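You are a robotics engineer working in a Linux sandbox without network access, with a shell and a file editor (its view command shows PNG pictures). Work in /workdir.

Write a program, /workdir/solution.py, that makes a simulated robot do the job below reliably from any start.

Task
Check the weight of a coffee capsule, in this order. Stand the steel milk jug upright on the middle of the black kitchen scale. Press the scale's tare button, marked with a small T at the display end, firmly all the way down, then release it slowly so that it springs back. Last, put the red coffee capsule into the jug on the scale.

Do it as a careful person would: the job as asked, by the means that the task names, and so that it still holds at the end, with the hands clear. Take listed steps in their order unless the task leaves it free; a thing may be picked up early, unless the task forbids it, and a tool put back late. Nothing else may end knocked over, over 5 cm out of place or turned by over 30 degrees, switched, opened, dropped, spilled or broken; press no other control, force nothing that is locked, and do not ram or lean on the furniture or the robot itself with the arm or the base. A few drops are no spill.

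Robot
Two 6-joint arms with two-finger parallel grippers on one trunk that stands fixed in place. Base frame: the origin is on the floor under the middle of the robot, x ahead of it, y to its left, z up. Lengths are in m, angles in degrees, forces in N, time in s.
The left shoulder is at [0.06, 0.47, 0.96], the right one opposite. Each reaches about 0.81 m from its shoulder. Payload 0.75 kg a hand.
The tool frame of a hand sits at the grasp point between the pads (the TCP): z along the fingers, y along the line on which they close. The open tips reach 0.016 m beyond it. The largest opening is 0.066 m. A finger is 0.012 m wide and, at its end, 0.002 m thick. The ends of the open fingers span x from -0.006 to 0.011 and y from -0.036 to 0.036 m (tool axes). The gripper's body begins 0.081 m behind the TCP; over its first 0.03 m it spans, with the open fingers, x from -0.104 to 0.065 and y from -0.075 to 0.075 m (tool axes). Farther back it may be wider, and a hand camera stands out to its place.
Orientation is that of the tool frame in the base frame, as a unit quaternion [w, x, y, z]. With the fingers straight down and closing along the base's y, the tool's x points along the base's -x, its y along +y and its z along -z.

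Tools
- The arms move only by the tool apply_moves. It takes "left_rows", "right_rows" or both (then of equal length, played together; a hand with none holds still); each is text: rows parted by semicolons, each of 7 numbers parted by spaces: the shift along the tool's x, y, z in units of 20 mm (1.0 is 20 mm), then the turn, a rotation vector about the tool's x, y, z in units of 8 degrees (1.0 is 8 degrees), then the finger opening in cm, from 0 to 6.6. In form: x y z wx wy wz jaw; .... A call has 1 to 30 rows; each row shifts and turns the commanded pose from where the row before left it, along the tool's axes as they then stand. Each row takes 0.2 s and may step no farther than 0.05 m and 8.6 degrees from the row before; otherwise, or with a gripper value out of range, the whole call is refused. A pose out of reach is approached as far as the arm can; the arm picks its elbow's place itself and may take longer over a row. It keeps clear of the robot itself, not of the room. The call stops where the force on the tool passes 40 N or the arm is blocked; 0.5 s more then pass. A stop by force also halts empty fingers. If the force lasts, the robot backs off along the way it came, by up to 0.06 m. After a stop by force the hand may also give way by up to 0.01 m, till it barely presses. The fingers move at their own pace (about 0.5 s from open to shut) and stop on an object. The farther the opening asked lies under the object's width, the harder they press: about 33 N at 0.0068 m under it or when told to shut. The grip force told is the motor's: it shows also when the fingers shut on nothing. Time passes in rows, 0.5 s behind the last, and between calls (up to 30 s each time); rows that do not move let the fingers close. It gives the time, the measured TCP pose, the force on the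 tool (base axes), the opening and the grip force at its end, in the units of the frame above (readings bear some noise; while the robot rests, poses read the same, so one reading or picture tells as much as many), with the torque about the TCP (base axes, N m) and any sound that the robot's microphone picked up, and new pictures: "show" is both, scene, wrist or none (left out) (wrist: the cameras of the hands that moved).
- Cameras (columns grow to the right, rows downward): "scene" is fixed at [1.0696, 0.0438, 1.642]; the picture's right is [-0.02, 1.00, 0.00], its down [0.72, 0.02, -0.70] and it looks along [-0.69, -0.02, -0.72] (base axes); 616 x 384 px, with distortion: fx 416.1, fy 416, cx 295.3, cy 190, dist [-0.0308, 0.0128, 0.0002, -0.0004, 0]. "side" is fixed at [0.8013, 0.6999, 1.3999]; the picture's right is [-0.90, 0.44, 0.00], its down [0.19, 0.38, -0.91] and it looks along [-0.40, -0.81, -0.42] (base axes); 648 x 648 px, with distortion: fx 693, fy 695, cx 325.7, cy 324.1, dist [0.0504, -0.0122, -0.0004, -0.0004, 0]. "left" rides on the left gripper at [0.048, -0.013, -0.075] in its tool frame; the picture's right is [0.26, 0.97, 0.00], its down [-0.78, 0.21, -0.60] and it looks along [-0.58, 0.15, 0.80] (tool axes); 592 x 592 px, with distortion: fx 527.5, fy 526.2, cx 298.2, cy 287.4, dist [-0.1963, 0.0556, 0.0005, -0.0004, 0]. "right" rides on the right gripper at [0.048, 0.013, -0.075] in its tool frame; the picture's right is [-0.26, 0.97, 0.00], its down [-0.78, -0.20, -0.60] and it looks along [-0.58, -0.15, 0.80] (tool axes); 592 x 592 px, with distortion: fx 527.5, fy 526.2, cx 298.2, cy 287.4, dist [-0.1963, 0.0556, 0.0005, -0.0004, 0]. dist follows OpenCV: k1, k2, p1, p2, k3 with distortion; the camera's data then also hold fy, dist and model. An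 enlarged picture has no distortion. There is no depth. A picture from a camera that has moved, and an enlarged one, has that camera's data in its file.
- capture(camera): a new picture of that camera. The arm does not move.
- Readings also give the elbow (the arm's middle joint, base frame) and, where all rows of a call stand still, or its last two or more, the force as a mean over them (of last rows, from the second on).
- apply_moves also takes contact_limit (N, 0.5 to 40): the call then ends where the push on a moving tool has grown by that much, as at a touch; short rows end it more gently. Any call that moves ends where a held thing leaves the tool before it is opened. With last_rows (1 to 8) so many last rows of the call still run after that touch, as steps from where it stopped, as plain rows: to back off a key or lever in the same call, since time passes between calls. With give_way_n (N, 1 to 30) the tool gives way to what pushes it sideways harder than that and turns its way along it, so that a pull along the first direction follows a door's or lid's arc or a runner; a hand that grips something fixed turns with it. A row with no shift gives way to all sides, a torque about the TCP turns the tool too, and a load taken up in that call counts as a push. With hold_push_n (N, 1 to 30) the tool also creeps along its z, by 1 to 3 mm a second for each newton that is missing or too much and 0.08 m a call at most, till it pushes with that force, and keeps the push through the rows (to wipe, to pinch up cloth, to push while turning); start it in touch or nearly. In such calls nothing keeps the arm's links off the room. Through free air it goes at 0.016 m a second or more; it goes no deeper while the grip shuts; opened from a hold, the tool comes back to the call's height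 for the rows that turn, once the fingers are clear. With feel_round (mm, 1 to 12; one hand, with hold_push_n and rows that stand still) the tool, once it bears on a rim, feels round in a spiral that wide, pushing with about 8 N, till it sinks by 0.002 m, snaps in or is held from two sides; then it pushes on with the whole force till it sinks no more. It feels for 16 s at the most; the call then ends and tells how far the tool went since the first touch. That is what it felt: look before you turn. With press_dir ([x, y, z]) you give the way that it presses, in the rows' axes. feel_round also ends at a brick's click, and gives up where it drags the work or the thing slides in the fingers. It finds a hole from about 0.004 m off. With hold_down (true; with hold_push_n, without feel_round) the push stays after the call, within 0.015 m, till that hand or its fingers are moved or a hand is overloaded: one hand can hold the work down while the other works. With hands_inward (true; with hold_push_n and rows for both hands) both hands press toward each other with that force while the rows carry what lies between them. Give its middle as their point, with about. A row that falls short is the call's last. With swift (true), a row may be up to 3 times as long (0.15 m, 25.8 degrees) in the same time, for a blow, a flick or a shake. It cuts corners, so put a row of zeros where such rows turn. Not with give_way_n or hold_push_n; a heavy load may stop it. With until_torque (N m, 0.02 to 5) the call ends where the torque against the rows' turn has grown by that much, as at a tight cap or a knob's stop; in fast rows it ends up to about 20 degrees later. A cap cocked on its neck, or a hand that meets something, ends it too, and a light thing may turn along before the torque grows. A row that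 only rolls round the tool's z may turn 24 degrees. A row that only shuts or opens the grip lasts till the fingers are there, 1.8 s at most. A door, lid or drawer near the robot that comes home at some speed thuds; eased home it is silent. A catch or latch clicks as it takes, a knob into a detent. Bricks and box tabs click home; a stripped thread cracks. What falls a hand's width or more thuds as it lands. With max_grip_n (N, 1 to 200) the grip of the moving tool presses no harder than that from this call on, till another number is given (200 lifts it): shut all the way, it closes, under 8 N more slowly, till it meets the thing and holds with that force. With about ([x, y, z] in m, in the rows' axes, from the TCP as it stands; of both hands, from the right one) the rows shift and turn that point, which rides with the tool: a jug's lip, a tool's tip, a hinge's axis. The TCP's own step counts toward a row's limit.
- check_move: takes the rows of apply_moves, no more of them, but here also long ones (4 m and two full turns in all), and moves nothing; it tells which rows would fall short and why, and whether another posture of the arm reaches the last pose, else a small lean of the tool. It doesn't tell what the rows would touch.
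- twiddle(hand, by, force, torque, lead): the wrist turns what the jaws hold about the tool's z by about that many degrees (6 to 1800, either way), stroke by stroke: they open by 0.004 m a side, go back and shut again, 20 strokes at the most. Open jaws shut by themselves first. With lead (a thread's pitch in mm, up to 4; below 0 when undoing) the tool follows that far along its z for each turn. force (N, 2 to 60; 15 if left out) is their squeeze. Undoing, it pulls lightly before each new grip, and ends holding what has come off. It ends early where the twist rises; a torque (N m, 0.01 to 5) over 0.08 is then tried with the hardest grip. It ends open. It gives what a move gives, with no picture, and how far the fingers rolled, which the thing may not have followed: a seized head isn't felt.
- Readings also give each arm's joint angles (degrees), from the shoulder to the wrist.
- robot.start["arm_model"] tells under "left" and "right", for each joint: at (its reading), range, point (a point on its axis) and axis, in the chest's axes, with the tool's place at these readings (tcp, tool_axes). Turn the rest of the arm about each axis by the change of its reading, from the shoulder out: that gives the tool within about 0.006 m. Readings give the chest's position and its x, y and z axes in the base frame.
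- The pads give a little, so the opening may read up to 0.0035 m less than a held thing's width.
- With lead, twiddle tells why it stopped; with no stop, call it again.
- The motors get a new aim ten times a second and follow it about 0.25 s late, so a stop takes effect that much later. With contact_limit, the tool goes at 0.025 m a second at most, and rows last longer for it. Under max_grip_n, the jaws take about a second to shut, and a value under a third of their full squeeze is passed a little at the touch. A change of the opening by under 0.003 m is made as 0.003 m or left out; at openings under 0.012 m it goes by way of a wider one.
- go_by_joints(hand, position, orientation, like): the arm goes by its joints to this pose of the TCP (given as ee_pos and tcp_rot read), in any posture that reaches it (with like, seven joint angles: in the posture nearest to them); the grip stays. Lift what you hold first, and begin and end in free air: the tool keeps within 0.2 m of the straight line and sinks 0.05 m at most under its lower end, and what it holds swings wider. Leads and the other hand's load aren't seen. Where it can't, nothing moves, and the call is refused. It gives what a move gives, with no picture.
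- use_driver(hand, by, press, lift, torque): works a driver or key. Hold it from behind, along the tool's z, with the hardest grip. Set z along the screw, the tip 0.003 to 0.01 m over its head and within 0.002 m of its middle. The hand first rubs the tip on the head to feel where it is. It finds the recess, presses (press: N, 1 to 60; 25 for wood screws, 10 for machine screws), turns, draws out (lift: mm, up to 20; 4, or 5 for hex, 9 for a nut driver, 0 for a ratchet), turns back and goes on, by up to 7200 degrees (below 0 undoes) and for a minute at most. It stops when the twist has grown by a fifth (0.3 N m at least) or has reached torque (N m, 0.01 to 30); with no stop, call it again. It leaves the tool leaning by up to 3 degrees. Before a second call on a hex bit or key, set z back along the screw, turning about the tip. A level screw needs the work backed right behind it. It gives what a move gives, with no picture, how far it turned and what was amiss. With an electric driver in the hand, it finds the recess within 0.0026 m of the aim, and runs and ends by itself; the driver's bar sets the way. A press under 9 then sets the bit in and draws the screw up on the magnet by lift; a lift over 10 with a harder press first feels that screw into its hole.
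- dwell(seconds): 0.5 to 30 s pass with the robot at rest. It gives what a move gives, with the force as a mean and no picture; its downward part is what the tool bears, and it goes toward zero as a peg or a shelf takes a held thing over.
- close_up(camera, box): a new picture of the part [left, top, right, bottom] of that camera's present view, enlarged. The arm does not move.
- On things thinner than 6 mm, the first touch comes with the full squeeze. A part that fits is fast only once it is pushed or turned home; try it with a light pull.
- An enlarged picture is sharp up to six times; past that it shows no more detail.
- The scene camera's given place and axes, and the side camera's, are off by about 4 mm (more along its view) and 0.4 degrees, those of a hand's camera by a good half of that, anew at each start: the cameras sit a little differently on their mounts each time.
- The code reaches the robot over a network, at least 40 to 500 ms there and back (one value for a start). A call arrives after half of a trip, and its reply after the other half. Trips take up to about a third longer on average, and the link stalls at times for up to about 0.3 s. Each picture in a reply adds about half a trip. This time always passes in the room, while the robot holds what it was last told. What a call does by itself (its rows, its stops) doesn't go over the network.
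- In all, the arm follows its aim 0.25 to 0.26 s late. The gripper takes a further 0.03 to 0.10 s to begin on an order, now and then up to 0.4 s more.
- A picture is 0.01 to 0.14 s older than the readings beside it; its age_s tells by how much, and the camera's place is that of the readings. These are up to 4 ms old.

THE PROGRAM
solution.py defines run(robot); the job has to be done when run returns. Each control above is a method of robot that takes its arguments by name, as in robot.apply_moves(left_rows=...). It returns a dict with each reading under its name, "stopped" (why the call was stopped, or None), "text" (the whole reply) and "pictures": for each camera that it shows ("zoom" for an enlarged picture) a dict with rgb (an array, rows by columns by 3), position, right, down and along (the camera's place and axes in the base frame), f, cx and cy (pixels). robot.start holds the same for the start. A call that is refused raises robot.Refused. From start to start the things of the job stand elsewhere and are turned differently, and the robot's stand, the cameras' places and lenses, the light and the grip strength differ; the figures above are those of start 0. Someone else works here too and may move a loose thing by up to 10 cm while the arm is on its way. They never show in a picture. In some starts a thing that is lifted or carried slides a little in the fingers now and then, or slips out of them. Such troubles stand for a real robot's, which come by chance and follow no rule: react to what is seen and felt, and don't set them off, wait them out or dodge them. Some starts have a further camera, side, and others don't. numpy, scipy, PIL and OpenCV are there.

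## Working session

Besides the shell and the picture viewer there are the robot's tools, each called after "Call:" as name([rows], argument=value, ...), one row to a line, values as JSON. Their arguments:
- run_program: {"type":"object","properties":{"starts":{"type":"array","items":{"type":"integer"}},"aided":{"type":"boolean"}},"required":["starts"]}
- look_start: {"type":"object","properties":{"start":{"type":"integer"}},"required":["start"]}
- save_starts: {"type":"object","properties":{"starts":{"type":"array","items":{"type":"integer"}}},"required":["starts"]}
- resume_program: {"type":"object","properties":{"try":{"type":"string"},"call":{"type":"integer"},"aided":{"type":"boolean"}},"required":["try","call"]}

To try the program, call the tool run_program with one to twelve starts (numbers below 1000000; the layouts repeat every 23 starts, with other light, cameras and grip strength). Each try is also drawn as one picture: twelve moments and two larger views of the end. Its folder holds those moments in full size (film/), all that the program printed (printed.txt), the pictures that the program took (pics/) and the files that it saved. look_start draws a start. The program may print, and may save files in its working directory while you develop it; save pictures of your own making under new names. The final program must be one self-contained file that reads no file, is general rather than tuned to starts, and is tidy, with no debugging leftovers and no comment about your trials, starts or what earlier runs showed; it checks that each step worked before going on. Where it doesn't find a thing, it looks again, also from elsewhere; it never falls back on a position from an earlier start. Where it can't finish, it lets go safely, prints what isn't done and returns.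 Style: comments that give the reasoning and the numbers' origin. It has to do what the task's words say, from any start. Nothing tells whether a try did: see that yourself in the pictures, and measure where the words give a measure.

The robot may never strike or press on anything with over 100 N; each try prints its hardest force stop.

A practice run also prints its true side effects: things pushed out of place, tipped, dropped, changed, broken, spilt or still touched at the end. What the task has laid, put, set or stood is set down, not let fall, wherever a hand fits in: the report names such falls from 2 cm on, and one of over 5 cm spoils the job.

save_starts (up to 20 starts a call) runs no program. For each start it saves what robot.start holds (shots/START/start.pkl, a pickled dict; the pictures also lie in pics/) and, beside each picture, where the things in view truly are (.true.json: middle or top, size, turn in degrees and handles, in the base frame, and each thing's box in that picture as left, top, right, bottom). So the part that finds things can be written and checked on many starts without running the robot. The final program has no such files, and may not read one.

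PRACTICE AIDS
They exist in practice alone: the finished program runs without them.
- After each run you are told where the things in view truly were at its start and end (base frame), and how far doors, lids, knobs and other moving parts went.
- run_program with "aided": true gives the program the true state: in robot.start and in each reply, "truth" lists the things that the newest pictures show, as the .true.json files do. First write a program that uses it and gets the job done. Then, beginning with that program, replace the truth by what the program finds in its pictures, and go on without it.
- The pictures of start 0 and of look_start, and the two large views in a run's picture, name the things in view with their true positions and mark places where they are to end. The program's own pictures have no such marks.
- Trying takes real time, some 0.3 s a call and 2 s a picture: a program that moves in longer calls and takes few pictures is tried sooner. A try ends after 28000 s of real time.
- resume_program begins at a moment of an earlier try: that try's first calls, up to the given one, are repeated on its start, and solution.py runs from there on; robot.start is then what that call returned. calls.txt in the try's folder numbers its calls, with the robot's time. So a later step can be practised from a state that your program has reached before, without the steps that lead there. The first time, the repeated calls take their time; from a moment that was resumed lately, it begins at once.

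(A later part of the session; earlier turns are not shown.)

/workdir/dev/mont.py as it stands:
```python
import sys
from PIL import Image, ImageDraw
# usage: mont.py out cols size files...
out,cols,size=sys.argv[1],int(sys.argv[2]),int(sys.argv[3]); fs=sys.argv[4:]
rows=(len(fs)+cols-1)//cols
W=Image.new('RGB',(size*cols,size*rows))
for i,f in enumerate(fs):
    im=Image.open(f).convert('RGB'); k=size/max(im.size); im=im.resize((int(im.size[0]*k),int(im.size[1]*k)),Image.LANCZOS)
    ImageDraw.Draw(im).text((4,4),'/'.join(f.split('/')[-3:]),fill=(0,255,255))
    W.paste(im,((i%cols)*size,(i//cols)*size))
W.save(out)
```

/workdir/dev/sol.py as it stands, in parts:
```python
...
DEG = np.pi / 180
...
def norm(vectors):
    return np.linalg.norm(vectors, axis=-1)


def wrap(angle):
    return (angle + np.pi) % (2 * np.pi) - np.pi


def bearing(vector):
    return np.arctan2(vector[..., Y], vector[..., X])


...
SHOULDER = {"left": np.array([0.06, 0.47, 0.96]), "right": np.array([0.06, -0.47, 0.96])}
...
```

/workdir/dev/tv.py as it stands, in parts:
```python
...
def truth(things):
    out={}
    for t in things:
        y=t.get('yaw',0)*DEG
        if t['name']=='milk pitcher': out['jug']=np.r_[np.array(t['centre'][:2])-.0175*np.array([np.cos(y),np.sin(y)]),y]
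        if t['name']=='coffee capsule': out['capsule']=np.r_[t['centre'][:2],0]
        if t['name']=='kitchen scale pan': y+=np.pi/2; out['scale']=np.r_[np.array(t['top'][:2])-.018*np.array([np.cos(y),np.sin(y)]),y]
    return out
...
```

```bash
cd /workdir; cat src/40_belief.py src/50_station.py
```

```text
# ---------------------------------------------------------------- what is where

class Belief:
    """A Kalman filter over the things' places and over what is wrong with the readings.

    The hands lie degrees off their readings, but mostly by a steady error in each joint. So
    every sighting corrects those errors along with the thing's place, and a hand's own last
    look decides where it stands against the thing that it is about to touch."""

    # Joint errors and a shift of the arm: these give the "2 to 6 degrees" of the robot's data.
    ARM = np.r_[np.array([0.8, 0.8, 0.8, 2.2, 2.2, 2.2]) * DEG, [0.002] * 3]
    # How much of that changes with posture, between two looks.
    DRIFT = np.r_[np.array([0.04, 0.06, 0.06, 0.15, 0.15, 0.15]) * DEG, [0.0004] * 3]
    FIXED_CAMERA = np.r_[0.004, 0.004, 0.006, [0.4 * DEG] * 3]     # from the robot's data
    HAND_CAMERA = FIXED_CAMERA / 2
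    # What one sighting errs by, however sharp the picture: the shapes are not exact.
    SIGHTING = np.r_[[0.0006] * 3, 0.8 * DEG, 0.8 * DEG, 0.3 * DEG]
    LOST = np.r_[0.03, 0.03, 20 * DEG]

    def __init__(self):
        # The worktop is first taken to lie 6 cm under the shoulders, give or take 2 cm.
        spreads = {"table": [0.02], "scale": self.LOST, "jug": self.LOST, "capsule": self.LOST,
                   "scene camera": self.FIXED_CAMERA, "side camera": self.FIXED_CAMERA}
        for side in SHOULDER:
            spreads.update({side: self.ARM, f"{side} camera": self.HAND_CAMERA})
        ends = np.cumsum([len(spread) for spread in spreads.values()])
        self.part = {name: np.arange(end - len(spreads[name]), end)
                     for name, end in zip(spreads, ends)}
        self.cover = np.diag(np.concatenate(list(spreads.values())) ** 2)
        self.state = np.zeros(ends[-1])
        self.state[self.part["table"]] = SHOULDER["left"][Z] - 0.06
        self.stands_on = {}                 # the things found, and their feet's height over the table

    def __getitem__(self, name):
        return self.state[self.part[name]]

    @property
    def table(self):
        return self["table"][0]

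    def thing(self, name):
        x, y, yaw = self[name]
        return shift(x, y, self.table + self.stands_on[name]) @ turn(Z, yaw)

    def tool(self, side, joints):
        """Where the tool truly is at these readings."""
        return shift(*self[side][6:]) @ forward(side, joints + self[side][:6])

    def joints(self, side, tool):
        """The readings at which the tool is truly at this pose."""
        return inverse(side, shift(*-self[side][6:]) @ tool) - self[side][:6]

    def camera(self, view):
        pose = view.pose
        if view.camera in SHOULDER:
            pose = self.tool(view.camera, inverse(view.camera, view.tool)) @ view.mount
        return pose @ from_step(self[f"{view.camera} camera"])

    def drift(self, side):
        self.cover[self.part[side], self.part[side]] += self.DRIFT ** 2

    def put(self, name, spot, height, spread):
        """Forgets a thing's place and takes this (x, y, yaw) for it."""
        part = self.part[name]
        self.state[part], self.stands_on[name] = spot, height
        self.cover[part, :] = self.cover[:, part] = 0
        self.cover[part, part] = np.square(spread)

    def expect(self, pose_now):
        """A pose that depends on the state, its slopes by the state, and its covariance."""
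        state, pose, slopes = self.state, pose_now(), []
        for nudge in 1e-6 * np.eye(len(state)):
            self.state = state + nudge
            slopes.append(step_between(pose, pose_now()) / 1e-6)
        self.state, slopes = state, np.array(slopes).T
        return pose, slopes, slopes @ self.cover @ slopes.T

    def correct(self, slopes, spread, step, information):
        """The Kalman update, in a form that lets a picture tell nothing about some direction."""
        link = self.cover @ slopes.T
        self.state = self.state + link @ np.linalg.solve(spread, step)
        self.cover -= link @ np.linalg.solve(information @ spread + np.eye(6), information) @ link.T
        self.cover = (self.cover + self.cover.T) / 2

    def see_fingers(self, view, opening):
        """Finds how a hand's camera sits against its fingers. Tells whether they showed."""
        guess, slopes, spread = self.expect(lambda: np.linalg.inv(
            view.mount @ from_step(self[f"{view.camera} camera"])))
        spread += np.diag(self.SIGHTING / 10) ** 2
        step, information, support, _ = view.fit(lambda eye: fingers_outline(opening), guess,
                                                 spread, guess, 0.005)
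        if support > 0.7:
            self.correct(slopes, spread, step, information)
        return support > 0.7

    def sighting(self, view, name, start=None, reach=0.008):
        """Fits a thing's outline near its believed place. Gives the share of the outline that
        fits (0 if too little shows or the pose is implausible), the pose and the update."""
        guess, slopes, spread = self.expect(
            lambda: np.linalg.inv(self.camera(view)) @ self.thing(name))
        spread += np.diag(self.SIGHTING) ** 2
        step, information, support, share = view.fit(OUTLINE[name], guess, spread,
                                                     guess if start is None else start, reach)
        # 25 is passed by chance once in 3000 times, with six degrees of freedom.
        if share < 0.45 or step @ np.linalg.solve(spread, step) > 25:
            support = 0.0
        found = guess @ from_step(step)
        if name == "jug":                   # unlike a saucer or a cup, it is not white inside
            inside = view.project(place(found, rings([(0.85 * JUG_RIM, JUG_HEIGHT)])))
            support *= sample(view.white, inside[None]).mean() < 0.6
        return support, found, (slopes, spread, step, information)

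    def see(self, view, name, centre, span, height=0.0):
        """Seeks a thing within `span` of the point `centre`, standing `height` over the table,
        and takes in what the picture tells. Gives "there", "moved" or None if not found."""
        known = self.stands_on.get(name) == height
        if known:
            support, _, update = self.sighting(view, name)
            if support > 0.75:
                self.correct(*update)
                return "there"
        plane = np.r_[centre[:2], self.table + height + OUTLINE_HEIGHT[name]]
        eye = self.camera(view)[:3, 3] - plane
        if eye[Z] < np.sin(25 * DEG) * norm(eye):
            return None                     # seen this flat, any round thing might pass for it
        before, trials = (self.state.copy(), self.cover.copy(), dict(self.stands_on)), []
        for spot in view.search(name, self.camera(view), plane, span, 3):
            self.put(name, spot, height, self.LOST)
            trials.append((*self.sighting(view, name), spot))
            if trials[-1][0] > 0.8:
                break
        self.state, self.cover, self.stands_on = before
        if not trials or max(trial[0] for trial in trials) < 0.5:
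            return None
        support, found, update, spot = max(trials, key=lambda trial: trial[0])
        if known:
            # If the picture fits as well with the thing where it was, it has not been moved,
            # and the sighting then also tells about the camera that took it.
            kept, _, same = self.sighting(view, name, found, 0.002)
            if kept > support - 0.1:
                self.correct(*same)
                return "there"
        self.put(name, spot, height, self.LOST)
        self.correct(*update)
        return "moved"


# ---------------------------------------------------------------- looking and moving

def hand_points(opening):
    """Points on the hand's surface, in tool axes: fingers, the bar that they slide on, the
    housings that stand out to either side of it, and the wrist."""
    fingers = [finger_corners(opening, side, [0, 0.01, 0.02, 0.033, 0.05]).reshape(-1, 3)
               for side in (1, -1)]
    body = [(x, y, z) for x in (-0.035, 0.035) for y in np.linspace(-0.075, 0.075, 5)
            for z in (-0.081, -0.111)]
    body += [(x, y, z) for y in (-0.024, 0.024) for x, z in (
        (0.056, -0.069), (0.068, -0.085), (-0.07, -0.083), (-0.104, -0.096), (-0.104, -0.12),
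        (0.04, -0.15), (-0.04, -0.15), (0.04, -0.2), (-0.04, -0.2))]
    return np.concatenate(fingers + [body])


def box_gap(points, middle, half):
    """Distance from a box; below 0 inside it."""
    over = abs(points - middle) - half
    return norm(np.maximum(over, 0)) + np.minimum(over.max(axis=-1), 0)


def drum_gap(points, radius, height):
    """Distance from an upright cylinder on the origin; below 0 inside it."""
    return box_gap(np.stack([norm(points[..., :2]), points[..., Z]], axis=-1), 0, (radius, height))


def thing_gap(name, points):
    """Distance from a thing, for points in its own frame."""
    if name == "scale":
        return box_gap(points, 0, (*SCALE_HALF, BUTTON[Z]))
    if name == "capsule":
        return drum_gap(points, CAPSULE_CUP[0, 0], CAPSULE_CUP[-1, 1])
    return np.minimum(drum_gap(points, JUG_FOOT, JUG_HEIGHT),       # with handle and spout
                      box_gap(points, (0.013, 0, 0.06), (0.061, HANDLE_RADIUS, 0.03)))


class Station:
    """The robot at the worktop: its eyes, its belief and its motions."""

    # Hands travel this high over the table: 3 cm over the jug on the scale.
    TRAVEL_HEIGHT = SCALE_TOP + JUG_HEIGHT + 0.03

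    def __init__(self, robot):
        self.robot, self.belief = robot, Belief()
        self.arms = {side: Arm(robot, side) for side in SHOULDER}
        self.fixed_cameras = [name for name in ("scene", "side") if name in robot.start["pictures"]]
        self.fingers_seen = set()

    def hand_view(self, arm):
        """A picture from a hand's camera, with its fingers blanked out."""
        view = View(arm.side, self.robot.capture(camera=arm.side)["pictures"][arm.side])
        view.mount, view.tool = arm.mount, view.pose @ np.linalg.inv(arm.mount)
        if arm.side not in self.fingers_seen and self.belief.see_fingers(view, arm.opening):
            self.fingers_seen.add(arm.side)
        tool = np.linalg.inv(view.mount @ from_step(self.belief[f"{arm.side} camera"]))
        for side in 1, -1:
            corners = finger_corners(arm.opening, side, np.linspace(0, 0.06, 7)).reshape(-1, 3)
            view.hide(place(tool, corners), 5 if arm.side in self.fingers_seen else 20)
        self.belief.drift(arm.side)
        return view

    def where(self, arm):
        return self.belief.tool(arm.side, arm.joints)

    def clearance(self, tools, opening, ignore=()):
        """The gap between a hand at these poses and the table or any thing known."""
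        points = place(tools, hand_points(opening))
        gaps = [points[..., Z] - self.belief.table]
        for name in self.belief.stands_on:
            if name not in ignore:
                gaps.append(thing_gap(name, place(np.linalg.inv(self.belief.thing(name)), points)))
        return np.min(gaps, axis=(0, -1))

    def raised(self, arm, joints):
        """These joint angles with the upper arm raised till the hand is at travel height.
        That works at any reach, where going straight up would run out of arm."""
        options = joints + np.outer(np.arange(0, 50) * DEG, np.eye(6)[1])
        lowest = place(self.belief.tool(arm.side, options), hand_points(arm.jaw))[..., Z].min(axis=1)
        return options[np.argmax(lowest > self.belief.table + self.TRAVEL_HEIGHT)]

    def follow(self, arm, path, pace, learn=True):
        if leeway(np.array(path)).min() < min(-3 * DEG, leeway(arm.joints) - DEG):
            raise Trouble(f"the {arm.side} arm cannot reach that far")
        if not arm.follow(path, pace, learn):
            raise Trouble(f"the {arm.side} arm was stopped on its way")

    def travel(self, arm, tool):
        """Takes a hand to a pose: directly if that way is clear, else over the top."""
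        goal = self.belief.joints(arm.side, tool)
        way = np.linspace(arm.joints, goal, 20)
        gaps = self.clearance(self.belief.tool(arm.side, way), arm.jaw)
        if gaps.min() > min(0.05, gaps[0] - 0.002, gaps[-1] - 0.002):
            self.follow(arm, [goal], 0.035)
        else:
            count = int(abs(goal - arm.joints).max() / (15 * DEG)) + 3
            top = [self.raised(arm, joints) for joints in np.linspace(arm.joints, goal, count)]
            self.follow(arm, top + [goal], 0.04)

    def straight(self, arm, tool, pace=0.012, learn=True):
        """Moves the fingertips on a straight line."""
        start, end = self.where(arm) @ TIPS, tool @ TIPS
        step = step_between(start, end)
        count = int(max(norm(step[:3]) / pace, norm(step[3:]) / (5 * DEG))) + 1
        poses = np.array([start @ from_step(step * (k + 1) / count) for k in range(count)])
        self.follow(arm, self.belief.joints(arm.side, poses @ np.linalg.inv(TIPS)), 0.04, learn)

    def miss(self, arm, tool):
        """From the fingertips to where they would be at this pose."""
        return (tool @ TIPS - self.where(arm) @ TIPS)[:3, 3]

    def settle(self, arm, tool, within):
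        """Goes straight to a pose and corrects what friction leaves, to `within` metres."""
        for _ in range(4):
            self.straight(arm, tool)
            if norm(self.miss(arm, tool)) < within:
                break

    def park(self, arm):
        """Ahead of its shoulder and high, where the hand is out of the way and out of sight."""
        self.travel(arm, hand_at(SHOULDER[arm.side] + (0.24, 0, 0.19), 0, 0))

    def viewpoints(self, arm, point, distance):
        """Hand poses from which the camera sees a point between and ahead of the fingertips,
        the steepest view first."""
        out = bearing(point - SHOULDER[arm.side])
        heading, lean = (grid.ravel() * DEG for grid in np.meshgrid(
            np.arange(-60, 61, 15), np.arange(-15, 46, 5)))
        tools = hand_at((0, 0, 0), out + heading, lean)
        cameras = tools @ arm.mount
        sight = cameras[:, :3, :3] @ np.array([0, -0.18, 1]) / np.hypot(0.18, 1)
        tools[:, :3, 3] += point - distance * sight - cameras[:, :3, 3]
        good = ((leeway(self.belief.joints(arm.side, tools)) > 3 * DEG)
                & (self.clearance(tools, WIDE_OPEN) > 0.03))
        order = np.argsort(abs(lean) + 0.3 * abs(heading))
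        return tools[order[good[order]]]
```

```bash
cd /workdir; cat dev/build.sh dev/dbg.py dev/x1.py; cat dev/x2.py
```

```text
#!/bin/bash
# usage: build.sh [appendix files...]
cd /workdir; cat src/[0-9]*.py > dev/sol.py; cat dev/sol.py "$@" > solution.py


# ================= development only
import pickle, time
np.set_printoptions(linewidth=200, suppress=True, precision=1)
DBG = open('debug.txt', 'w'); LOG = []; SEES = []
def say(*a): print(*a, file=DBG, flush=True)
def truth_of(things):
    out = {}
    for t in things:
        y = t.get('yaw', 0) * DEG
        if t['name'] == 'milk pitcher': out['jug'] = np.r_[np.array(t['centre'][:2]) - .0175 * np.array([np.cos(y), np.sin(y)]), y]; out['jugzt'] = (t['centre'][2], t['tilt'])
        if t['name'] == 'coffee capsule': out['capsule'] = np.r_[t['centre'][:2], 0]; out['capzt'] = (t['centre'][2], t['tilt'])
        if t['name'] == 'kitchen scale pan': y += np.pi / 2; out['scale'] = np.r_[np.array(t['top'][:2]) - .018 * np.array([np.cos(y), np.sin(y)]), y]
        if 'tare' in t['name']: out['button'] = t['now']
    return out
class Spy:
    def __init__(s, r):
        s.r = r; s.start = r.start; s.Refused = r.Refused; s.truth = truth_of(r.start.get('truth', [])); s.clock = 0; s.last = r.start; LOG.append(('start', {}, r.start))
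    def __getattr__(s, n):
        def call(**kw):
            rep = getattr(s.r, n)(**kw)
            s.truth.update(truth_of(rep.get('truth', []))); s.clock = rep.get('clock', s.clock)
            if 'left_ee_pos' in rep: s.last = rep
            LOG.append((n, kw, rep))
            if rep.get('stopped'): say('  STOP', len(LOG) - 1, rep['stopped'], rep['text'][:300].replace('\n', '|'))
            for l in rep.get('text', '').split('\n'):
                if 'sound' in l or 'heard' in l: say('  SOUND', l)
            return rep
        return call
_follow = Arm.follow
def follow(s, path, *a, **k):
    r = _follow(s, path, *a, **k); g = forward(s.side, path[-1])
    say(f'  #{len(LOG)-1} t{s.robot.clock:.0f} {s.side} to', np.round(g[:3, 3] * 1000), 'miss', (s.tool @ TIPS - g @ TIPS)[:3, 3] * 1000, 'dq', (s.joints - path[-1]) / DEG, 'open', round(s.opening * 1000, 1), 'F', s.robot.last[s.side + '_ft_force'])
    return r
Arm.follow = follow
FITS = []; _fit = View.fit
def fit(s, *a):
    r = _fit(s, *a); FITS.append(f'{r[2]:.2f}/{r[3]:.1f}'); return r
View.fit = fit
_see = Belief.see; SPY = []
def see(s, view, name, centre, span, height=0.0):
    FITS.clear(); old = s[name].copy(); pre = pickle.dumps(s); r = _see(s, view, name, centre, span, height)
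    t = SPY[0].truth.get(name); e = None
    if t is not None: e = (s[name] - t); e = np.array([e[0] * 1000, e[1] * 1000, wrap(e[2]) / DEG])
    ch = s[name] - old
    say(f' #{len(LOG)-1} SEE {view.camera} {name} {r}', FITS, 'chg', np.array([ch[0] * 1000, ch[1] * 1000, wrap(ch[2]) / DEG]), 'err', e, 'table', round(s.table * 1000, 1))
    SEES.append(dict(call=len(LOG) - 1, name=name, centre=centre, span=span, height=height, pre=pickle.loads(pre).__dict__, post=pickle.loads(pickle.dumps(s)).__dict__, ok=r, camera=view.camera,
                     mount=getattr(view, 'mount', None), visible=np.packbits(view.visible > .5), truth=dict(SPY[0].truth)))
    return r
Belief.see = see
import copy
class _P:
    dumps = staticmethod(copy.deepcopy); loads = staticmethod(lambda x: x)
_pickle = pickle; pickle = _P
def finish():
    _pickle.dump(dict(log=LOG, sees=SEES), open('log.pkl', 'wb'))
def run(robot):
    robot = Spy(robot); SPY.append(robot)
    try: go(robot)
    except Exception:
        import traceback; print(traceback.format_exc())
    finish()
def snap(robot, st, point, tag, half=0.12):
    for cam in ('side',):
        v = View(cam, robot.start['pictures'][cam]); u = v.project(place(np.linalg.inv(v.pose), np.array([point])))[0] - 40
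        r = v.focal * half / norm(point - v.pose[:3, 3]); h, w = robot.start['pictures'][cam]['rgb'].shape[:2]
        robot.close_up(camera=cam, box=[int(max(0, u[0] - r)), int(max(0, u[1] - r)), int(min(w, u[0] + r)), int(min(h, u[1] + r))])
    say('SNAP', len(LOG) - 1, tag, robot.truth.get('jugzt'), robot.truth.get('jug', 0) * np.array([1000, 1000, 1 / DEG]), robot.truth.get('capzt'), robot.truth.get('button'))
def go(robot):
    st = Station(robot); b = st.belief; b.state[b.part['table']] = .9; b.cover[0, 0] = .003 ** 2
    for n in ('scale', 'jug', 'capsule'): b.put(n, robot.truth[n], 0, [.003, .003, .02])
    for a in st.arms.values(): a.go_by_joints(hand_at(SHOULDER[a.side] + (0.24, 0, 0.19), 0, 0))
    arm = st.arms['left']
    def look(n, d=None, h=0.):
        p = b.thing(n)[:3, 3] + (0, 0, OUTLINE_HEIGHT[n])
        if d: st.travel(arm, st.viewpoints(arm, p, d)[0])
        return b.see(st.hand_view(arm), n, p, .13, h)
    look('scale', .33); look('jug', .22); look('jug', .2)
    def trial(tag, grasp, opening, hold=False):
        arm.set_jaw(WIDE_OPEN)
        g = lambda: b.thing('jug') @ grasp
        if leeway(b.joints('left', g())) < 0 or leeway(b.joints('left', shift(z=.04) @ g())) < 0: say('unreachable', tag); return
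        say('TRIAL', tag)
        st.travel(arm, g() @ shift(z=-.05))
        if look('jug') != 'there': look('jug', .26); look('jug', .2); st.travel(arm, g() @ shift(z=-.05)); look('jug')
        arm.set_jaw(opening); G = g(); st.settle(arm, G, .002); p = b.thing('jug')[:3, 3] + (0, 0, .07)
        snap(robot, st, p, 'before'); arm.set_jaw(0.0); say('grip', arm.opening, robot.last['left_gripper_force'])
        st.straight(arm, shift(z=.04) @ G); snap(robot, st, p, 'lifted')
        if hold: return G
        st.straight(arm, shift(.0, .05, .04) @ G, .025); st.straight(arm, shift(z=.04) @ G, .025); robot.dwell(seconds=3); snap(robot, st, p, 'shaken')
        st.straight(arm, shift(z=.005) @ G); st.straight(arm, shift(z=-.006) @ G, .004, False); snap(robot, st, p, 'down')
        arm.set_jaw(opening); st.straight(arm, st.where(arm) @ shift(z=-.05)); arm.set_jaw(WIDE_OPEN); look('jug', .2); snap(robot, st, p, 'after')
    for lean in ():
        j = b.thing('jug'); out = bearing(j[:3, 3] - SHOULDER['left']) - b['jug'][2]
        s = 1 if wrap(out - np.pi) < 0 else -1
        az = np.pi / 2 * np.sign(np.sin(out + np.pi / 2))
        trial(f'rim {lean}', hand_at((.035 * np.cos(az), .035 * np.sin(az), .073), az - np.pi / 2, lean * DEG) @ shift(0, 0, 0), .03)
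    grasp = hand_at((.058, 0, .064), np.pi, 35 * DEG)
    G = trial('handle 35 carry', grasp, .04, True)
    pan = place(b.thing('scale'), PAN[None])[0]; yaw = bearing(SHOULDER['left'] - pan)
    P = shift(*pan) @ turn(Z, yaw) @ grasp
    st.straight(arm, shift(z=.025) @ P, .025); snap(robot, st, pan + (0, 0, .07), 'over'); st.settle(arm, shift(z=.008) @ P, .002); st.straight(arm, shift(z=-.006) @ P, .004, False)
    arm.set_jaw(.04); st.straight(arm, st.where(arm) @ shift(z=-.05)); arm.set_jaw(WIDE_OPEN); b.put('jug', [*pan[:2], yaw], SCALE_TOP, [.005, .005, .1])
    look('jug', None, SCALE_TOP); look('jug', .2, SCALE_TOP); snap(robot, st, pan + (0, 0, .03), 'placed', .16); look('scale', .3)
    bt = lambda: place(b.thing('scale'), BUTTON[None])[0]
    B = lambda dz: hand_at(bt() + (0, 0, dz), bearing(bt() - SHOULDER['left']), 20 * DEG)
    st.travel(arm, B(.06)); look('scale'); arm.set_jaw(0.); st.settle(arm, B(.008), .0015); snap(robot, st, bt(), 'over button', .05)
    for dz in (-.015, .01):
        arm.follow([b.joints('left', B(dz))], .002, False); snap(robot, st, bt(), f'press {dz} tip z {(st.where(arm)@TIPS)[2,3]-bt()[2]:.4f}', .05)
    st.straight(arm, B(.05)); arm.set_jaw(WIDE_OPEN); look('capsule', .18)
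    cp = lambda: b.thing('capsule')[:3, 3]
    C = lambda: hand_at(cp() + (0, 0, .015), bearing(cp() - SHOULDER['left']), 35 * DEG) @ shift(z=.006)
    st.travel(arm, C() @ shift(z=-.06)); look('capsule'); st.settle(arm, C() @ shift(z=-.035), .003); look('capsule'); arm.set_jaw(.05); st.settle(arm, C(), .0015)
    snap(robot, st, cp(), 'at capsule', .06); arm.set_jaw(0., 8); say('grip', arm.opening, robot.last['left_gripper_force']); st.straight(arm, shift(z=.04) @ C()); snap(robot, st, cp(), 'capsule up', .08)
    del b.stands_on['capsule']; jp = b.thing('jug')[:3, 3]; D = lambda z: hand_at(jp + (0, 0, z), bearing(jp - SHOULDER['left']), 35 * DEG)
    st.travel(arm, D(.125)); st.settle(arm, D(.11), .002); st.settle(arm, D(.078), .002); snap(robot, st, jp + (0, 0, .08), 'in jug', .1)
    arm.set_jaw(arm.opening+.007); st.straight(arm, D(.125)); arm.set_jaw(WIDE_OPEN); look('jug', .2, SCALE_TOP); snap(robot, st, pan + (0, 0, .03), 'end', .16); st.park(arm)
    for c in st.fixed_cameras: robot.capture(camera=c)
def run(robot):
    robot = Spy(robot); SPY.append(robot)
    try: go(robot)
    except Exception:
        import traceback; print(traceback.format_exc())
    finish()
def snap(robot, st, point, tag, half=0.12):
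    for cam in ('side',):
        v = View(cam, robot.start['pictures'][cam]); u = v.project(place(np.linalg.inv(v.pose), np.array([point])))[0] - 40
        r = v.focal * half / norm(point - v.pose[:3, 3]); h, w = robot.start['pictures'][cam]['rgb'].shape[:2]
        robot.close_up(camera=cam, box=[int(max(0, u[0] - r)), int(max(0, u[1] - r)), int(min(w, u[0] + r)), int(min(h, u[1] + r))])
    say('SNAP', len(LOG) - 1, tag, robot.truth.get('jugzt'), robot.truth.get('jug', 0) * np.array([1000, 1000, 1 / DEG]), robot.truth.get('capzt'), robot.truth.get('button'))
def go(robot):
    st = Station(robot); b = st.belief; b.state[b.part['table']] = .9; b.cover[0, 0] = .003 ** 2
    for n in ('scale', 'jug', 'capsule'): b.put(n, robot.truth[n], 0, [.003, .003, .02])
    for a in st.arms.values(): a.go_by_joints(hand_at(SHOULDER[a.side] + (0.24, 0, 0.19), 0, 0))
    arm = st.arms['left']
    def look(n, d=None, h=0.):
        p = b.thing(n)[:3, 3] + (0, 0, OUTLINE_HEIGHT[n])
        if d: st.travel(arm, st.viewpoints(arm, p, d)[0])
        return b.see(st.hand_view(arm), n, p, .13, h)
    for bend in (30, 25, 21, 18, 15, 12):
        for rise in (30,):
            q = np.array([-25, rise + bend / 2, bend, 0, 55, 0]) * DEG
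            for dq in ((0, 3, 5, 0, 0, 0), (0, 0, 0, 0, 0, 0), (0, -3, -2, 0, 0, 0), (0, 0, 3, 0, 0, 0), (0, 2, 0, 0, 0, 0), (0, -1, 2, 0, 0, 0)):
                ok = arm.follow([q + np.array(dq) * DEG], .03); say('BEND', round(arm.joints[2] / DEG), ok, round(norm(np.array(robot.last['left_ft_force']))))
                if not ok: arm.go_by_joints(forward('left', np.array([-25, 55, 50, 0, 55, 0]) * DEG))
    look('scale', .33); look('jug', .22); look('jug', .2)
    for lean, x, z in ((35, 58, 64), (35, 48, 67), (35, 52, 70), (35, 54, 57), (35, 60, 70), (45, 50, 66), (45, 58, 55), (10, 52, 66), (10, 60, 62), (10, 52, 74), (-10, 60, 66)):
        grasp = hand_at((x / 1000, 0, z / 1000), np.pi, lean * DEG); g = lambda: b.thing('jug') @ grasp
        st.travel(arm, g() @ shift(z=-.05))
        if look('jug') != 'there': look('jug', .26); look('jug', .2); st.travel(arm, g() @ shift(z=-.05)); look('jug')
        G = g(); st.settle(arm, G, .002); arm.set_jaw(0.); o = arm.opening; p = b.thing('jug')[:3, 3] + (0, 0, .07)
        try:
            st.straight(arm, shift(z=.04) @ G); snap(robot, st, p, 'lifted'); t1 = robot.truth['jugzt']
            st.straight(arm, shift(.0, .08, .04) @ G, .025); st.straight(arm, shift(z=.04) @ G, .025); robot.dwell(seconds=3); snap(robot, st, p, 'shaken')
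            say('GRASP', lean, x, z, 'open', o, arm.opening, t1, robot.truth['jugzt'], 'tip z', ((st.where(arm) @ TIPS)[2, 3] - (G @ TIPS)[2, 3]) * 1000)
            st.straight(arm, shift(z=.01) @ G, .012, False); st.straight(arm, shift(z=-.004) @ G, .004, False)
        except Trouble: say('GRASP lost', lean, x, z)
        arm.set_jaw(WIDE_OPEN); st.straight(arm, st.where(arm) @ shift(z=-.05)); look('jug', .2)
```

```bash
cd /workdir; cat dev/tv.py; cat dev/t1.py; cat > dev/lay.py <<'E'
import sys; sys.path.insert(0,'dev')
from tv import *
for s in range(23):
    t=truth(s); o=[]
    j=t['jug']; sc=t['scale']; c=t['capsule']; pan=sc[:2]+.018*np.array([np.cos(sc[2]),np.sin(sc[2])])
    f=lambda p:'(%.2f %5.2f L%.2f R%.2f)'%(p[0],p[1],norm(p[:2]-SHOULDER['left'][:2]),norm(p[:2]-SHOULDER['right'][:2]))
    print(s,'pan',f(pan),'%4.0f'%(wrap(sc[2])/DEG),'jug',f(j),'handle off L %4.0f R %4.0f'%tuple(wrap(j[2]-bearing(SHOULDER[k][:2]-j[:2]))/DEG for k in SHOULDER),'cap',f(c))
E
python3 dev/lay.py
```

```text
import sys,pickle,json,time; sys.path.insert(0,'/workdir/dev')
from sol import *
np.set_printoptions(linewidth=200,suppress=True,precision=2)
def truth(things):
    out={}
    for t in things:
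        y=t.get('yaw',0)*DEG
        if t['name']=='milk pitcher': out['jug']=np.r_[np.array(t['centre'][:2])-.0175*np.array([np.cos(y),np.sin(y)]),y]
        if t['name']=='coffee capsule': out['capsule']=np.r_[t['centre'][:2],0]
        if t['name']=='kitchen scale pan': y+=np.pi/2; out['scale']=np.r_[np.array(t['top'][:2])-.018*np.array([np.cos(y),np.sin(y)]),y]
    return out
def err(b,n,t): d=b[n]-t[n]; return np.array([d[0]*1000,d[1]*1000,0 if n=='capsule' else wrap(d[2])/DEG])
def draw(v,b,names,im=None):
    im=np.uint8(v.rgb*(0.5+0.5*v.visible[...,None])) if im is None else im
    for n in names:
        if n not in b.stands_on: continue
        T=np.linalg.inv(b.camera(v))@b.thing(n)
        for e in OUTLINE[n](np.linalg.inv(T)[:3,3]):
            for u in v.project(place(T,e[1])):
                if abs(u).max()<3000: cv2.circle(im,tuple(int(a) for a in np.round(u*8)),10,(0,255,0),-1,shift=3)
    return im
def mont(ims,cols,size,name,h=None):
    h=h or size;rows=(len(ims)+cols-1)//cols;W=np.zeros((rows*h,cols*size,3),np.uint8)
    for i,im in enumerate(ims):
        k=min(size/im.shape[1],h/im.shape[0]);im=cv2.resize(im,None,fx=k,fy=k,interpolation=cv2.INTER_AREA)[:h,:size]
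        W[(i//cols)*h:(i//cols)*h+im.shape[0],(i%cols)*size:(i%cols)*size+im.shape[1]]=im
    cv2.imwrite(name,W[...,::-1])
FITS=[]
_fit=View.fit
def fit(s,*a):
    r=_fit(s,*a); FITS.append((round(float(r[2]),2),round(float(r[3]),2))); return r
View.fit=fit
from tv import *
for s in (eval(sys.argv[1]) if len(sys.argv)>1 else range(40)):
    d=pickle.load(open(f'shots/{s}/start.pkl','rb'));t=truth(json.load(open(f'shots/{s}/pics/000_scene.true.json'))['things'])
    b=Belief();v=View('scene',d['pictures']['scene']);t0=time.time();o=[]
    for n in('scale','jug','capsule'):
        FITS.clear();ok=b.see(v,n,np.array([.45,0]),.45);o.append(f"{n} {err(b,n,t).round(0) if ok else None} {[f[0] for f in FITS]}")
    print(s,*o,round(b.table,3),round(time.time()-t0,1))Traceback (most recent call last):
  File "/workdir/dev/lay.py", line 4, in <module>
    t=truth(s); o=[]
  File "/workdir/dev/tv.py", line 6, in truth
    for t in things:
             ^^^^^^
TypeError: 'int' object is not iterable
```

View /workdir/start0/pics/000_scene.png

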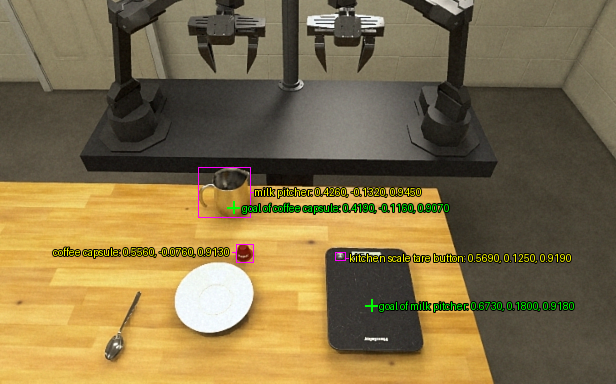

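View /workdir/start0/pics/000_side.png

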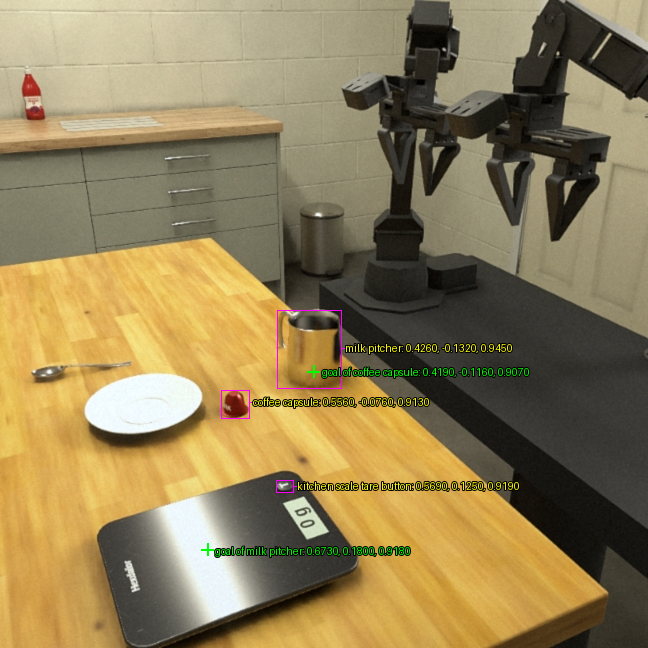

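```bash
cd /workdir; sed -i "s|t=truth(s); o=\[\]|t=truth(json.load(open(f'shots/{s}/pics/000_scene.true.json'))['things']); o=[]|" dev/lay.py; python3 dev/lay.py
```

```text
0 pan (0.67  0.18 L0.68 R0.89)    0 jug (0.42 -0.12 L0.69 R0.50) handle off L  171 R   68 cap (0.56 -0.08 L0.74 R0.63)
1 pan (0.63  0.08 L0.69 R0.79)    0 jug (0.33 -0.12 L0.64 R0.44) handle off L  111 R   -8 cap (0.54 -0.08 L0.73 R0.62)
2 pan (0.62  0.03 L0.71 R0.75)    0 jug (0.44 -0.15 L0.73 R0.50) handle off L -174 R   88 cap (0.67 -0.11 L0.84 R0.70)
3 pan (0.55  0.08 L0.63 R0.74)    0 jug (0.35 -0.14 L0.67 R0.44) handle off L -145 R  101 cap (0.54 -0.10 L0.74 R0.61)
4 pan (0.59  0.23 L0.59 R0.88)    0 jug (0.41  0.05 L0.55 R0.63) handle off L    7 R  -99 cap (0.50  0.09 L0.59 R0.71)
5 pan (0.63  0.20 L0.63 R0.88)    0 jug (0.40 -0.02 L0.60 R0.56) handle off L   72 R  -36 cap (0.45  0.11 L0.53 R0.69)
6 pan (0.54  0.28 L0.51 R0.89)    0 jug (0.34  0.02 L0.53 R0.56) handle off L -158 R   84 cap (0.53  0.14 L0.58 R0.77)
7 pan (0.63  0.12 L0.67 R0.82)    0 jug (0.37 -0.13 L0.68 R0.46) handle off L   18 R  -91 cap (0.45  0.06 L0.56 R0.66)
8 pan (0.69  0.18 L0.69 R0.90)    0 jug (0.42 -0.10 L0.68 R0.51) handle off L  -53 R -156 cap (0.66  0.04 L0.74 R0.78)
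9 pan (0.49  0.08 L0.58 R0.70)    0 jug (0.29 -0.12 L0.64 R0.42) handle off L -106 R  130 cap (0.31 -0.02 L0.55 R0.51)
10 pan (0.56  0.18 L0.58 R0.82)    0 jug (0.38  0.01 L0.56 R0.57) handle off L   43 R  -69 cap (0.58  0.06 L0.66 R0.74)
11 pan (0.52  0.08 L0.61 R0.72)    0 jug (0.31 -0.15 L0.67 R0.41) handle off L   12 R -108 cap (0.52 -0.10 L0.73 R0.59)
12 pan (0.69  0.18 L0.70 R0.91)    0 jug (0.47 -0.12 L0.72 R0.54) handle off L   21 R  -74 cap (0.51  0.00 L0.65 R0.65)
13 pan (0.63  0.24 L0.61 R0.91)    0 jug (0.35  0.06 L0.50 R0.60) handle off L  -99 R  145 cap (0.51  0.03 L0.63 R0.67)
14 pan (0.63  0.08 L0.69 R0.79)    0 jug (0.41 -0.11 L0.68 R0.50) handle off L -138 R  117 cap (0.63 -0.05 L0.77 R0.71)
15 pan (0.69  0.18 L0.70 R0.91)    0 jug (0.52 -0.06 L0.70 R0.62) handle off L  -40 R -131 cap (0.62  0.03 L0.71 R0.75)
16 pan (0.55  0.13 L0.59 R0.77)    0 jug (0.38 -0.08 L0.64 R0.51) handle off L   96 R  -13 cap (0.35  0.03 L0.52 R0.58)
17 pan (0.56  0.13 L0.61 R0.78)    0 jug (0.37 -0.19 L0.73 R0.42) handle off L  127 R   20 cap (0.39 -0.02 L0.59 R0.56)
18 pan (0.47  0.18 L0.50 R0.77)    0 jug (0.33 -0.08 L0.61 R0.47) handle off L  152 R   33 cap (0.39  0.06 L0.53 R0.62)
19 pan (0.50  0.33 L0.46 R0.92)   45 jug (0.39  0.05 L0.54 R0.62) handle off L    7 R -101 cap (0.61  0.21 L0.61 R0.88)
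20 pan (0.57  0.23 L0.57 R0.87)    0 jug (0.34  0.13 L0.45 R0.66) handle off L  -51 R -166 cap (0.47  0.06 L0.58 R0.67)
21 pan (0.63  0.09 L0.68 R0.80)    0 jug (0.43 -0.08 L0.66 R0.54) handle off L  168 R   65 cap (0.63 -0.07 L0.79 R0.69)
22 pan (0.51  0.08 L0.59 R0.71)    0 jug (0.35 -0.13 L0.67 R0.45) handle off L  -19 R -132 cap (0.51 -0.10 L0.73 R0.58)
```

```bash
cd /workdir; ls runs/011_start27/pics; grep -E "SEE|SNAP" runs/011_start27/debug.txt | cut -c1-200; grep -E "SEE" runs/012_start19/debug.txt | cut -c1-160 | head -40
```

```text
000_left.json
000_left.png
000_right.json
000_right.png
000_scene.json
000_scene.png
000_side.json
000_side.png
005_left.json
005_left.png
007_left.json
007_left.png
009_left.json
009_left.png
013_left.json
013_left.png
018_zoom.json
018_zoom.png
021_zoom.json
021_zoom.png
024_zoom.json
024_zoom.png
032_left.json
032_left.png
034_left.json
034_left.png
035_zoom.json
035_zoom.png
038_left.json
038_left.png
040_left.json
040_left.png
046_zoom.json
046_zoom.png
049_zoom.json
049_zoom.png
052_zoom.json
052_zoom.png
056_left.json
056_left.png
059_left.json
059_left.png
061_left.json
061_left.png
067_zoom.json
067_zoom.png
071_zoom.json
071_zoom.png
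077_zoom.json
077_zoom.png
083_left.json
083_left.png
084_zoom.json
084_zoom.png
087_scene.json
087_scene.png
088_side.json
088_side.png
 #4 SEE left scale there ['0.17/0.9', '0.83/0.9', '0.89/0.9'] chg [ 0.1 -0.4  0.5] err [ 0.1 -0.4  0.5] table 899.3
 #6 SEE left jug there ['0.90/1.0'] chg [-0.8 -0.9  0.1] err [-0.8 -0.9  0.1] table 899.0
 #8 SEE left jug there ['0.89/1.0'] chg [-0.1  0.2 -0. ] err [-0.9 -0.7  0. ] table 898.7
 #11 SEE left jug there ['0.80/1.0'] chg [-0.3  0.7 -0.1] err [-1.2  0.  -0.1] table 898.5
SNAP 15 before (0.945, 0) [410.8  50.1 137. ] (0.913, 0) -0.0
SNAP 18 lifted (0.982, 3) [407.8  48.1 137. ] (0.913, 0) -0.0
SNAP 20 over (0.981, 3) [593.  230.9 156. ] (0.913, 0) -0.0
 #27 SEE left jug there ['0.76/1.0'] chg [ 1.2 -1.8  0.1] err [-2.5  2.7  0.9] table 898.4
 #29 SEE left jug None ['0.72/1.0', '0.42/1.0', '0.04/1.0', '0.08/0.9'] chg [0. 0. 0.] err [-2.5  2.7  0.9] table 898.4
SNAP 30 placed (0.963, 0) [596.9 226.6 155. ] (0.913, 0) -0.0
 #32 SEE left scale there ['0.74/0.7', '0.74/0.7', '0.28/0.8', '0.32/0.8', '0.74/0.7'] chg [-0.5  0.2 -0. ] err [-1.4  1.6  0.2] table 898.4
 #34 SEE left scale None ['0.93/0.3', '0.36/0.6', '0.31/0.5', '1.00/0.3'] chg [0. 0. 0.] err [-1.4  1.6  0.2] table 898.4
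SNAP 39 over button (0.963, 0) [596.9 226.6 155. ] (0.913, 0) -0.0
SNAP 41 press -0.015 tip z 0.0026 (0.963, 0) [596.9 226.6 155. ] (0.913, 0) 0.002
SNAP 43 press 0.01 tip z 0.0118 (0.963, 0) [596.9 226.6 155. ] (0.913, 0) -0.0
 #47 SEE left capsule moved ['0.00/0.0', '0.86/1.0', '0.00/0.0'] chg [ 48.4 -35.6  -0.9] err [-8.6  7.4 -0.9] table 898.3
 #49 SEE left capsule moved ['0.00/0.0', '0.70/1.0', '0.70/1.0', '0.10/1.0', '0.00/0.0'] chg [ 31.6 -22.9   0.9] err [1.  1.5 0. ] table 898.2
 #51 SEE left capsule there ['0.71/1.0', '0.71/1.0', '0.20/0.8', '0.17/1.0', '0.73/1.0'] chg [-0.7  0.6 -5.8] err [ 0.3  2.2 -5.7] table 898.2
SNAP 56 at capsule (0.963, 0) [596.9 226.6 155. ] (0.913, 0) -0.0
SNAP 59 capsule up (0.963, 0) [596.9 226.6 155. ] (0.952, 1) -0.0
SNAP 64 in jug (0.963, 0) [596.9 226.6 155. ] (0.998, 4) -0.0
 #69 SEE left jug there ['0.76/1.0'] chg [0.2 0.  0.3] err [-1.9  4.3  1.1] table 899.1
SNAP 70 end (0.963, 0) [595.9 225.6 155. ] (0.935, 0) -0.0
 #43 SEE left scale there ['0.10/0.8', '0.92/0.8', '0.96/0.8'] chg [ 0.3 -0.6 -0.2] err [ 0.3 -0.6 -0.2] table 900.3
 #45 SEE left jug there ['0.81/1.0'] chg [-0.8 -1.9  0.3] err [-0.8 -1.9  0.3] table 900.6
 #47 SEE left jug there ['0.79/1.0'] chg [ 0.  -0.1 -0. ] err [-0.8 -2.   0.3] table 900.6
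 #49 SEE left jug there ['0.88/1.0'] chg [-0.4  0.6  0. ] err [-1.2 -1.4  0.3] table 900.6
 #63 SEE left jug there ['0.71/1.0', '0.77/1.0', '0.05/1.0', '0.10/0.7', '0.71/1.0'] chg [ 0.1  0.3 -0.1] err [-3.6 -3.5 -1.7] table 900.5
 #65 SEE left jug None ['0.54/1.0'] chg [0. 0. 0.] err [-3.6 -3.5 -1.7] table 900.5
 #67 SEE left jug moved ['0.68/1.0', '0.82/1.0', '0.67/1.0'] chg [ 1.3 -0.1  1.4] err [-2.3 -3.5 -0.3] table 900.5
 #69 SEE left jug there ['0.74/1.0', '0.76/1.0', '0.08/1.0', '0.11/0.6', '0.75/1.0'] chg [-0.1  0.7  0.1] err [-2.4 -2.8 -0.2] table 900.7
 #71 SEE left jug there ['0.87/1.0'] chg [-0.6  1.1  0.2] err [-3.  -1.6  0. ] table 900.8
 #87 SEE left jug there ['0.75/1.0', '0.74/1.0', '0.08/0.8', '0.10/0.9', '0.72/1.0'] chg [ 0.3 -0.3  0. ] err [-3.6 -0.9  0. ] table 901.2
 #89 SEE left jug there ['0.87/1.0'] chg [-0.  0.  0.] err [-3.7 -0.9  0.1] table 901.1
 #105 SEE left jug there ['0.88/1.0'] chg [-0.  -0.1  0. ] err [-4.7 -1.   0.1] table 901.1
 #107 SEE left jug there ['0.83/1.0'] chg [ 0.1 -0.   0.1] err [-4.6 -1.   0.2] table 900.9
 #121 SEE left jug there ['0.85/1.0'] chg [-0.1 -0.  -0. ] err [-5.6 -2.   0.2] table 900.8
 #123 SEE left jug there ['0.87/1.0'] chg [0.1 0.  0. ] err [-5.6 -2.   0.2] table 900.8
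 #138 SEE left jug there ['0.88/1.0'] chg [ 0. -0.  0.] err [-7.6 -0.   0.3] table 900.9
 #140 SEE left jug there ['0.87/1.0'] chg [ 0.2 -0.2  0.1] err [-7.4 -0.2  0.3] table 900.6
 #155 SEE left jug there ['0.87/1.0'] chg [ 0.  -0.   0.1] err [-8.3  1.7  0.4] table 900.7
 #157 SEE left jug None ['0.69/1.0'] chg [0. 0. 0.] err [-8.3  1.7  0.4] table 900.7
 #159 SEE left jug there ['0.91/1.0'] chg [-0.  0.  0.] err [-8.4  1.8  0.4] table 900.8
 #161 SEE left jug there ['0.88/1.0'] chg [ 0.  -0.1  0. ] err [-8.4  1.7  0.4] table 900.8
 #163 SEE left jug None ['0.68/1.0'] chg [0. 0. 0.] err [-8.4  1.7  0.4] table 900.8
 #180 SEE left jug there ['0.89/1.0'] chg [ 0.  -0.1 -0. ] err [-10.5   3.4  -0.6] table 900.8
 #182 SEE left jug there ['0.91/1.0'] chg [ 0.  -0.1 -0. ] err [-10.5   3.3  -0.6] table 900.7
 #197 SEE left jug there ['0.89/1.0'] chg [ 0. -0. -0.] err [-9.3  2.5  0.4] table 900.7
 #199 SEE left jug there ['0.90/1.0'] chg [-0. -0.  0.] err [-9.3  2.5  0.4] table 900.7
 #214 SEE left jug there ['0.82/1.0'] chg [-0. -0.  0.] err [-10.7   2.   -1.6] table 900.7
 #216 SEE left jug there ['0.85/1.0'] chg [ 0. -0. -0.] err [-10.7   2.   -1.6] table 900.8
 #232 SEE left jug there ['0.88/1.0'] chg [-0. -0.  0.] err [-11.5   2.2  -0.6] table 900.8
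 #234 SEE left jug there ['0.88/1.0'] chg [ 0.1 -0.1 -0. ] err [-11.5   2.1  -0.6] table 900.7
 #248 SEE left jug there ['0.89/1.0'] chg [ 0.  -0.1  0. ] err [-11.5   0.   -0.6] table 900.6
```

```bash
cd /workdir; P=runs/011_start27/pics; python3 dev/mont.py dev/m0.png 3 560 $P/034_left.png $P/038_left.png $P/040_left.png $P/061_left.png $P/083_left.png $P/087_scene.png; python3 -c "
from PIL import Image; print(Image.open('$P/084_zoom.png').size)"; cat $P/084_zoom.json
```

```text
(648, 648)
{"position": [1.088, -0.61, 1.3879], "right": [0.5776, 0.8163, 0.0], "down": [0.2438, -0.1725, -0.9543], "along": [-0.779, 0.5513, -0.2987], "f": 2191.6, "cx": -557.9, "cy": -19.3, "age_s": 0.042}
```

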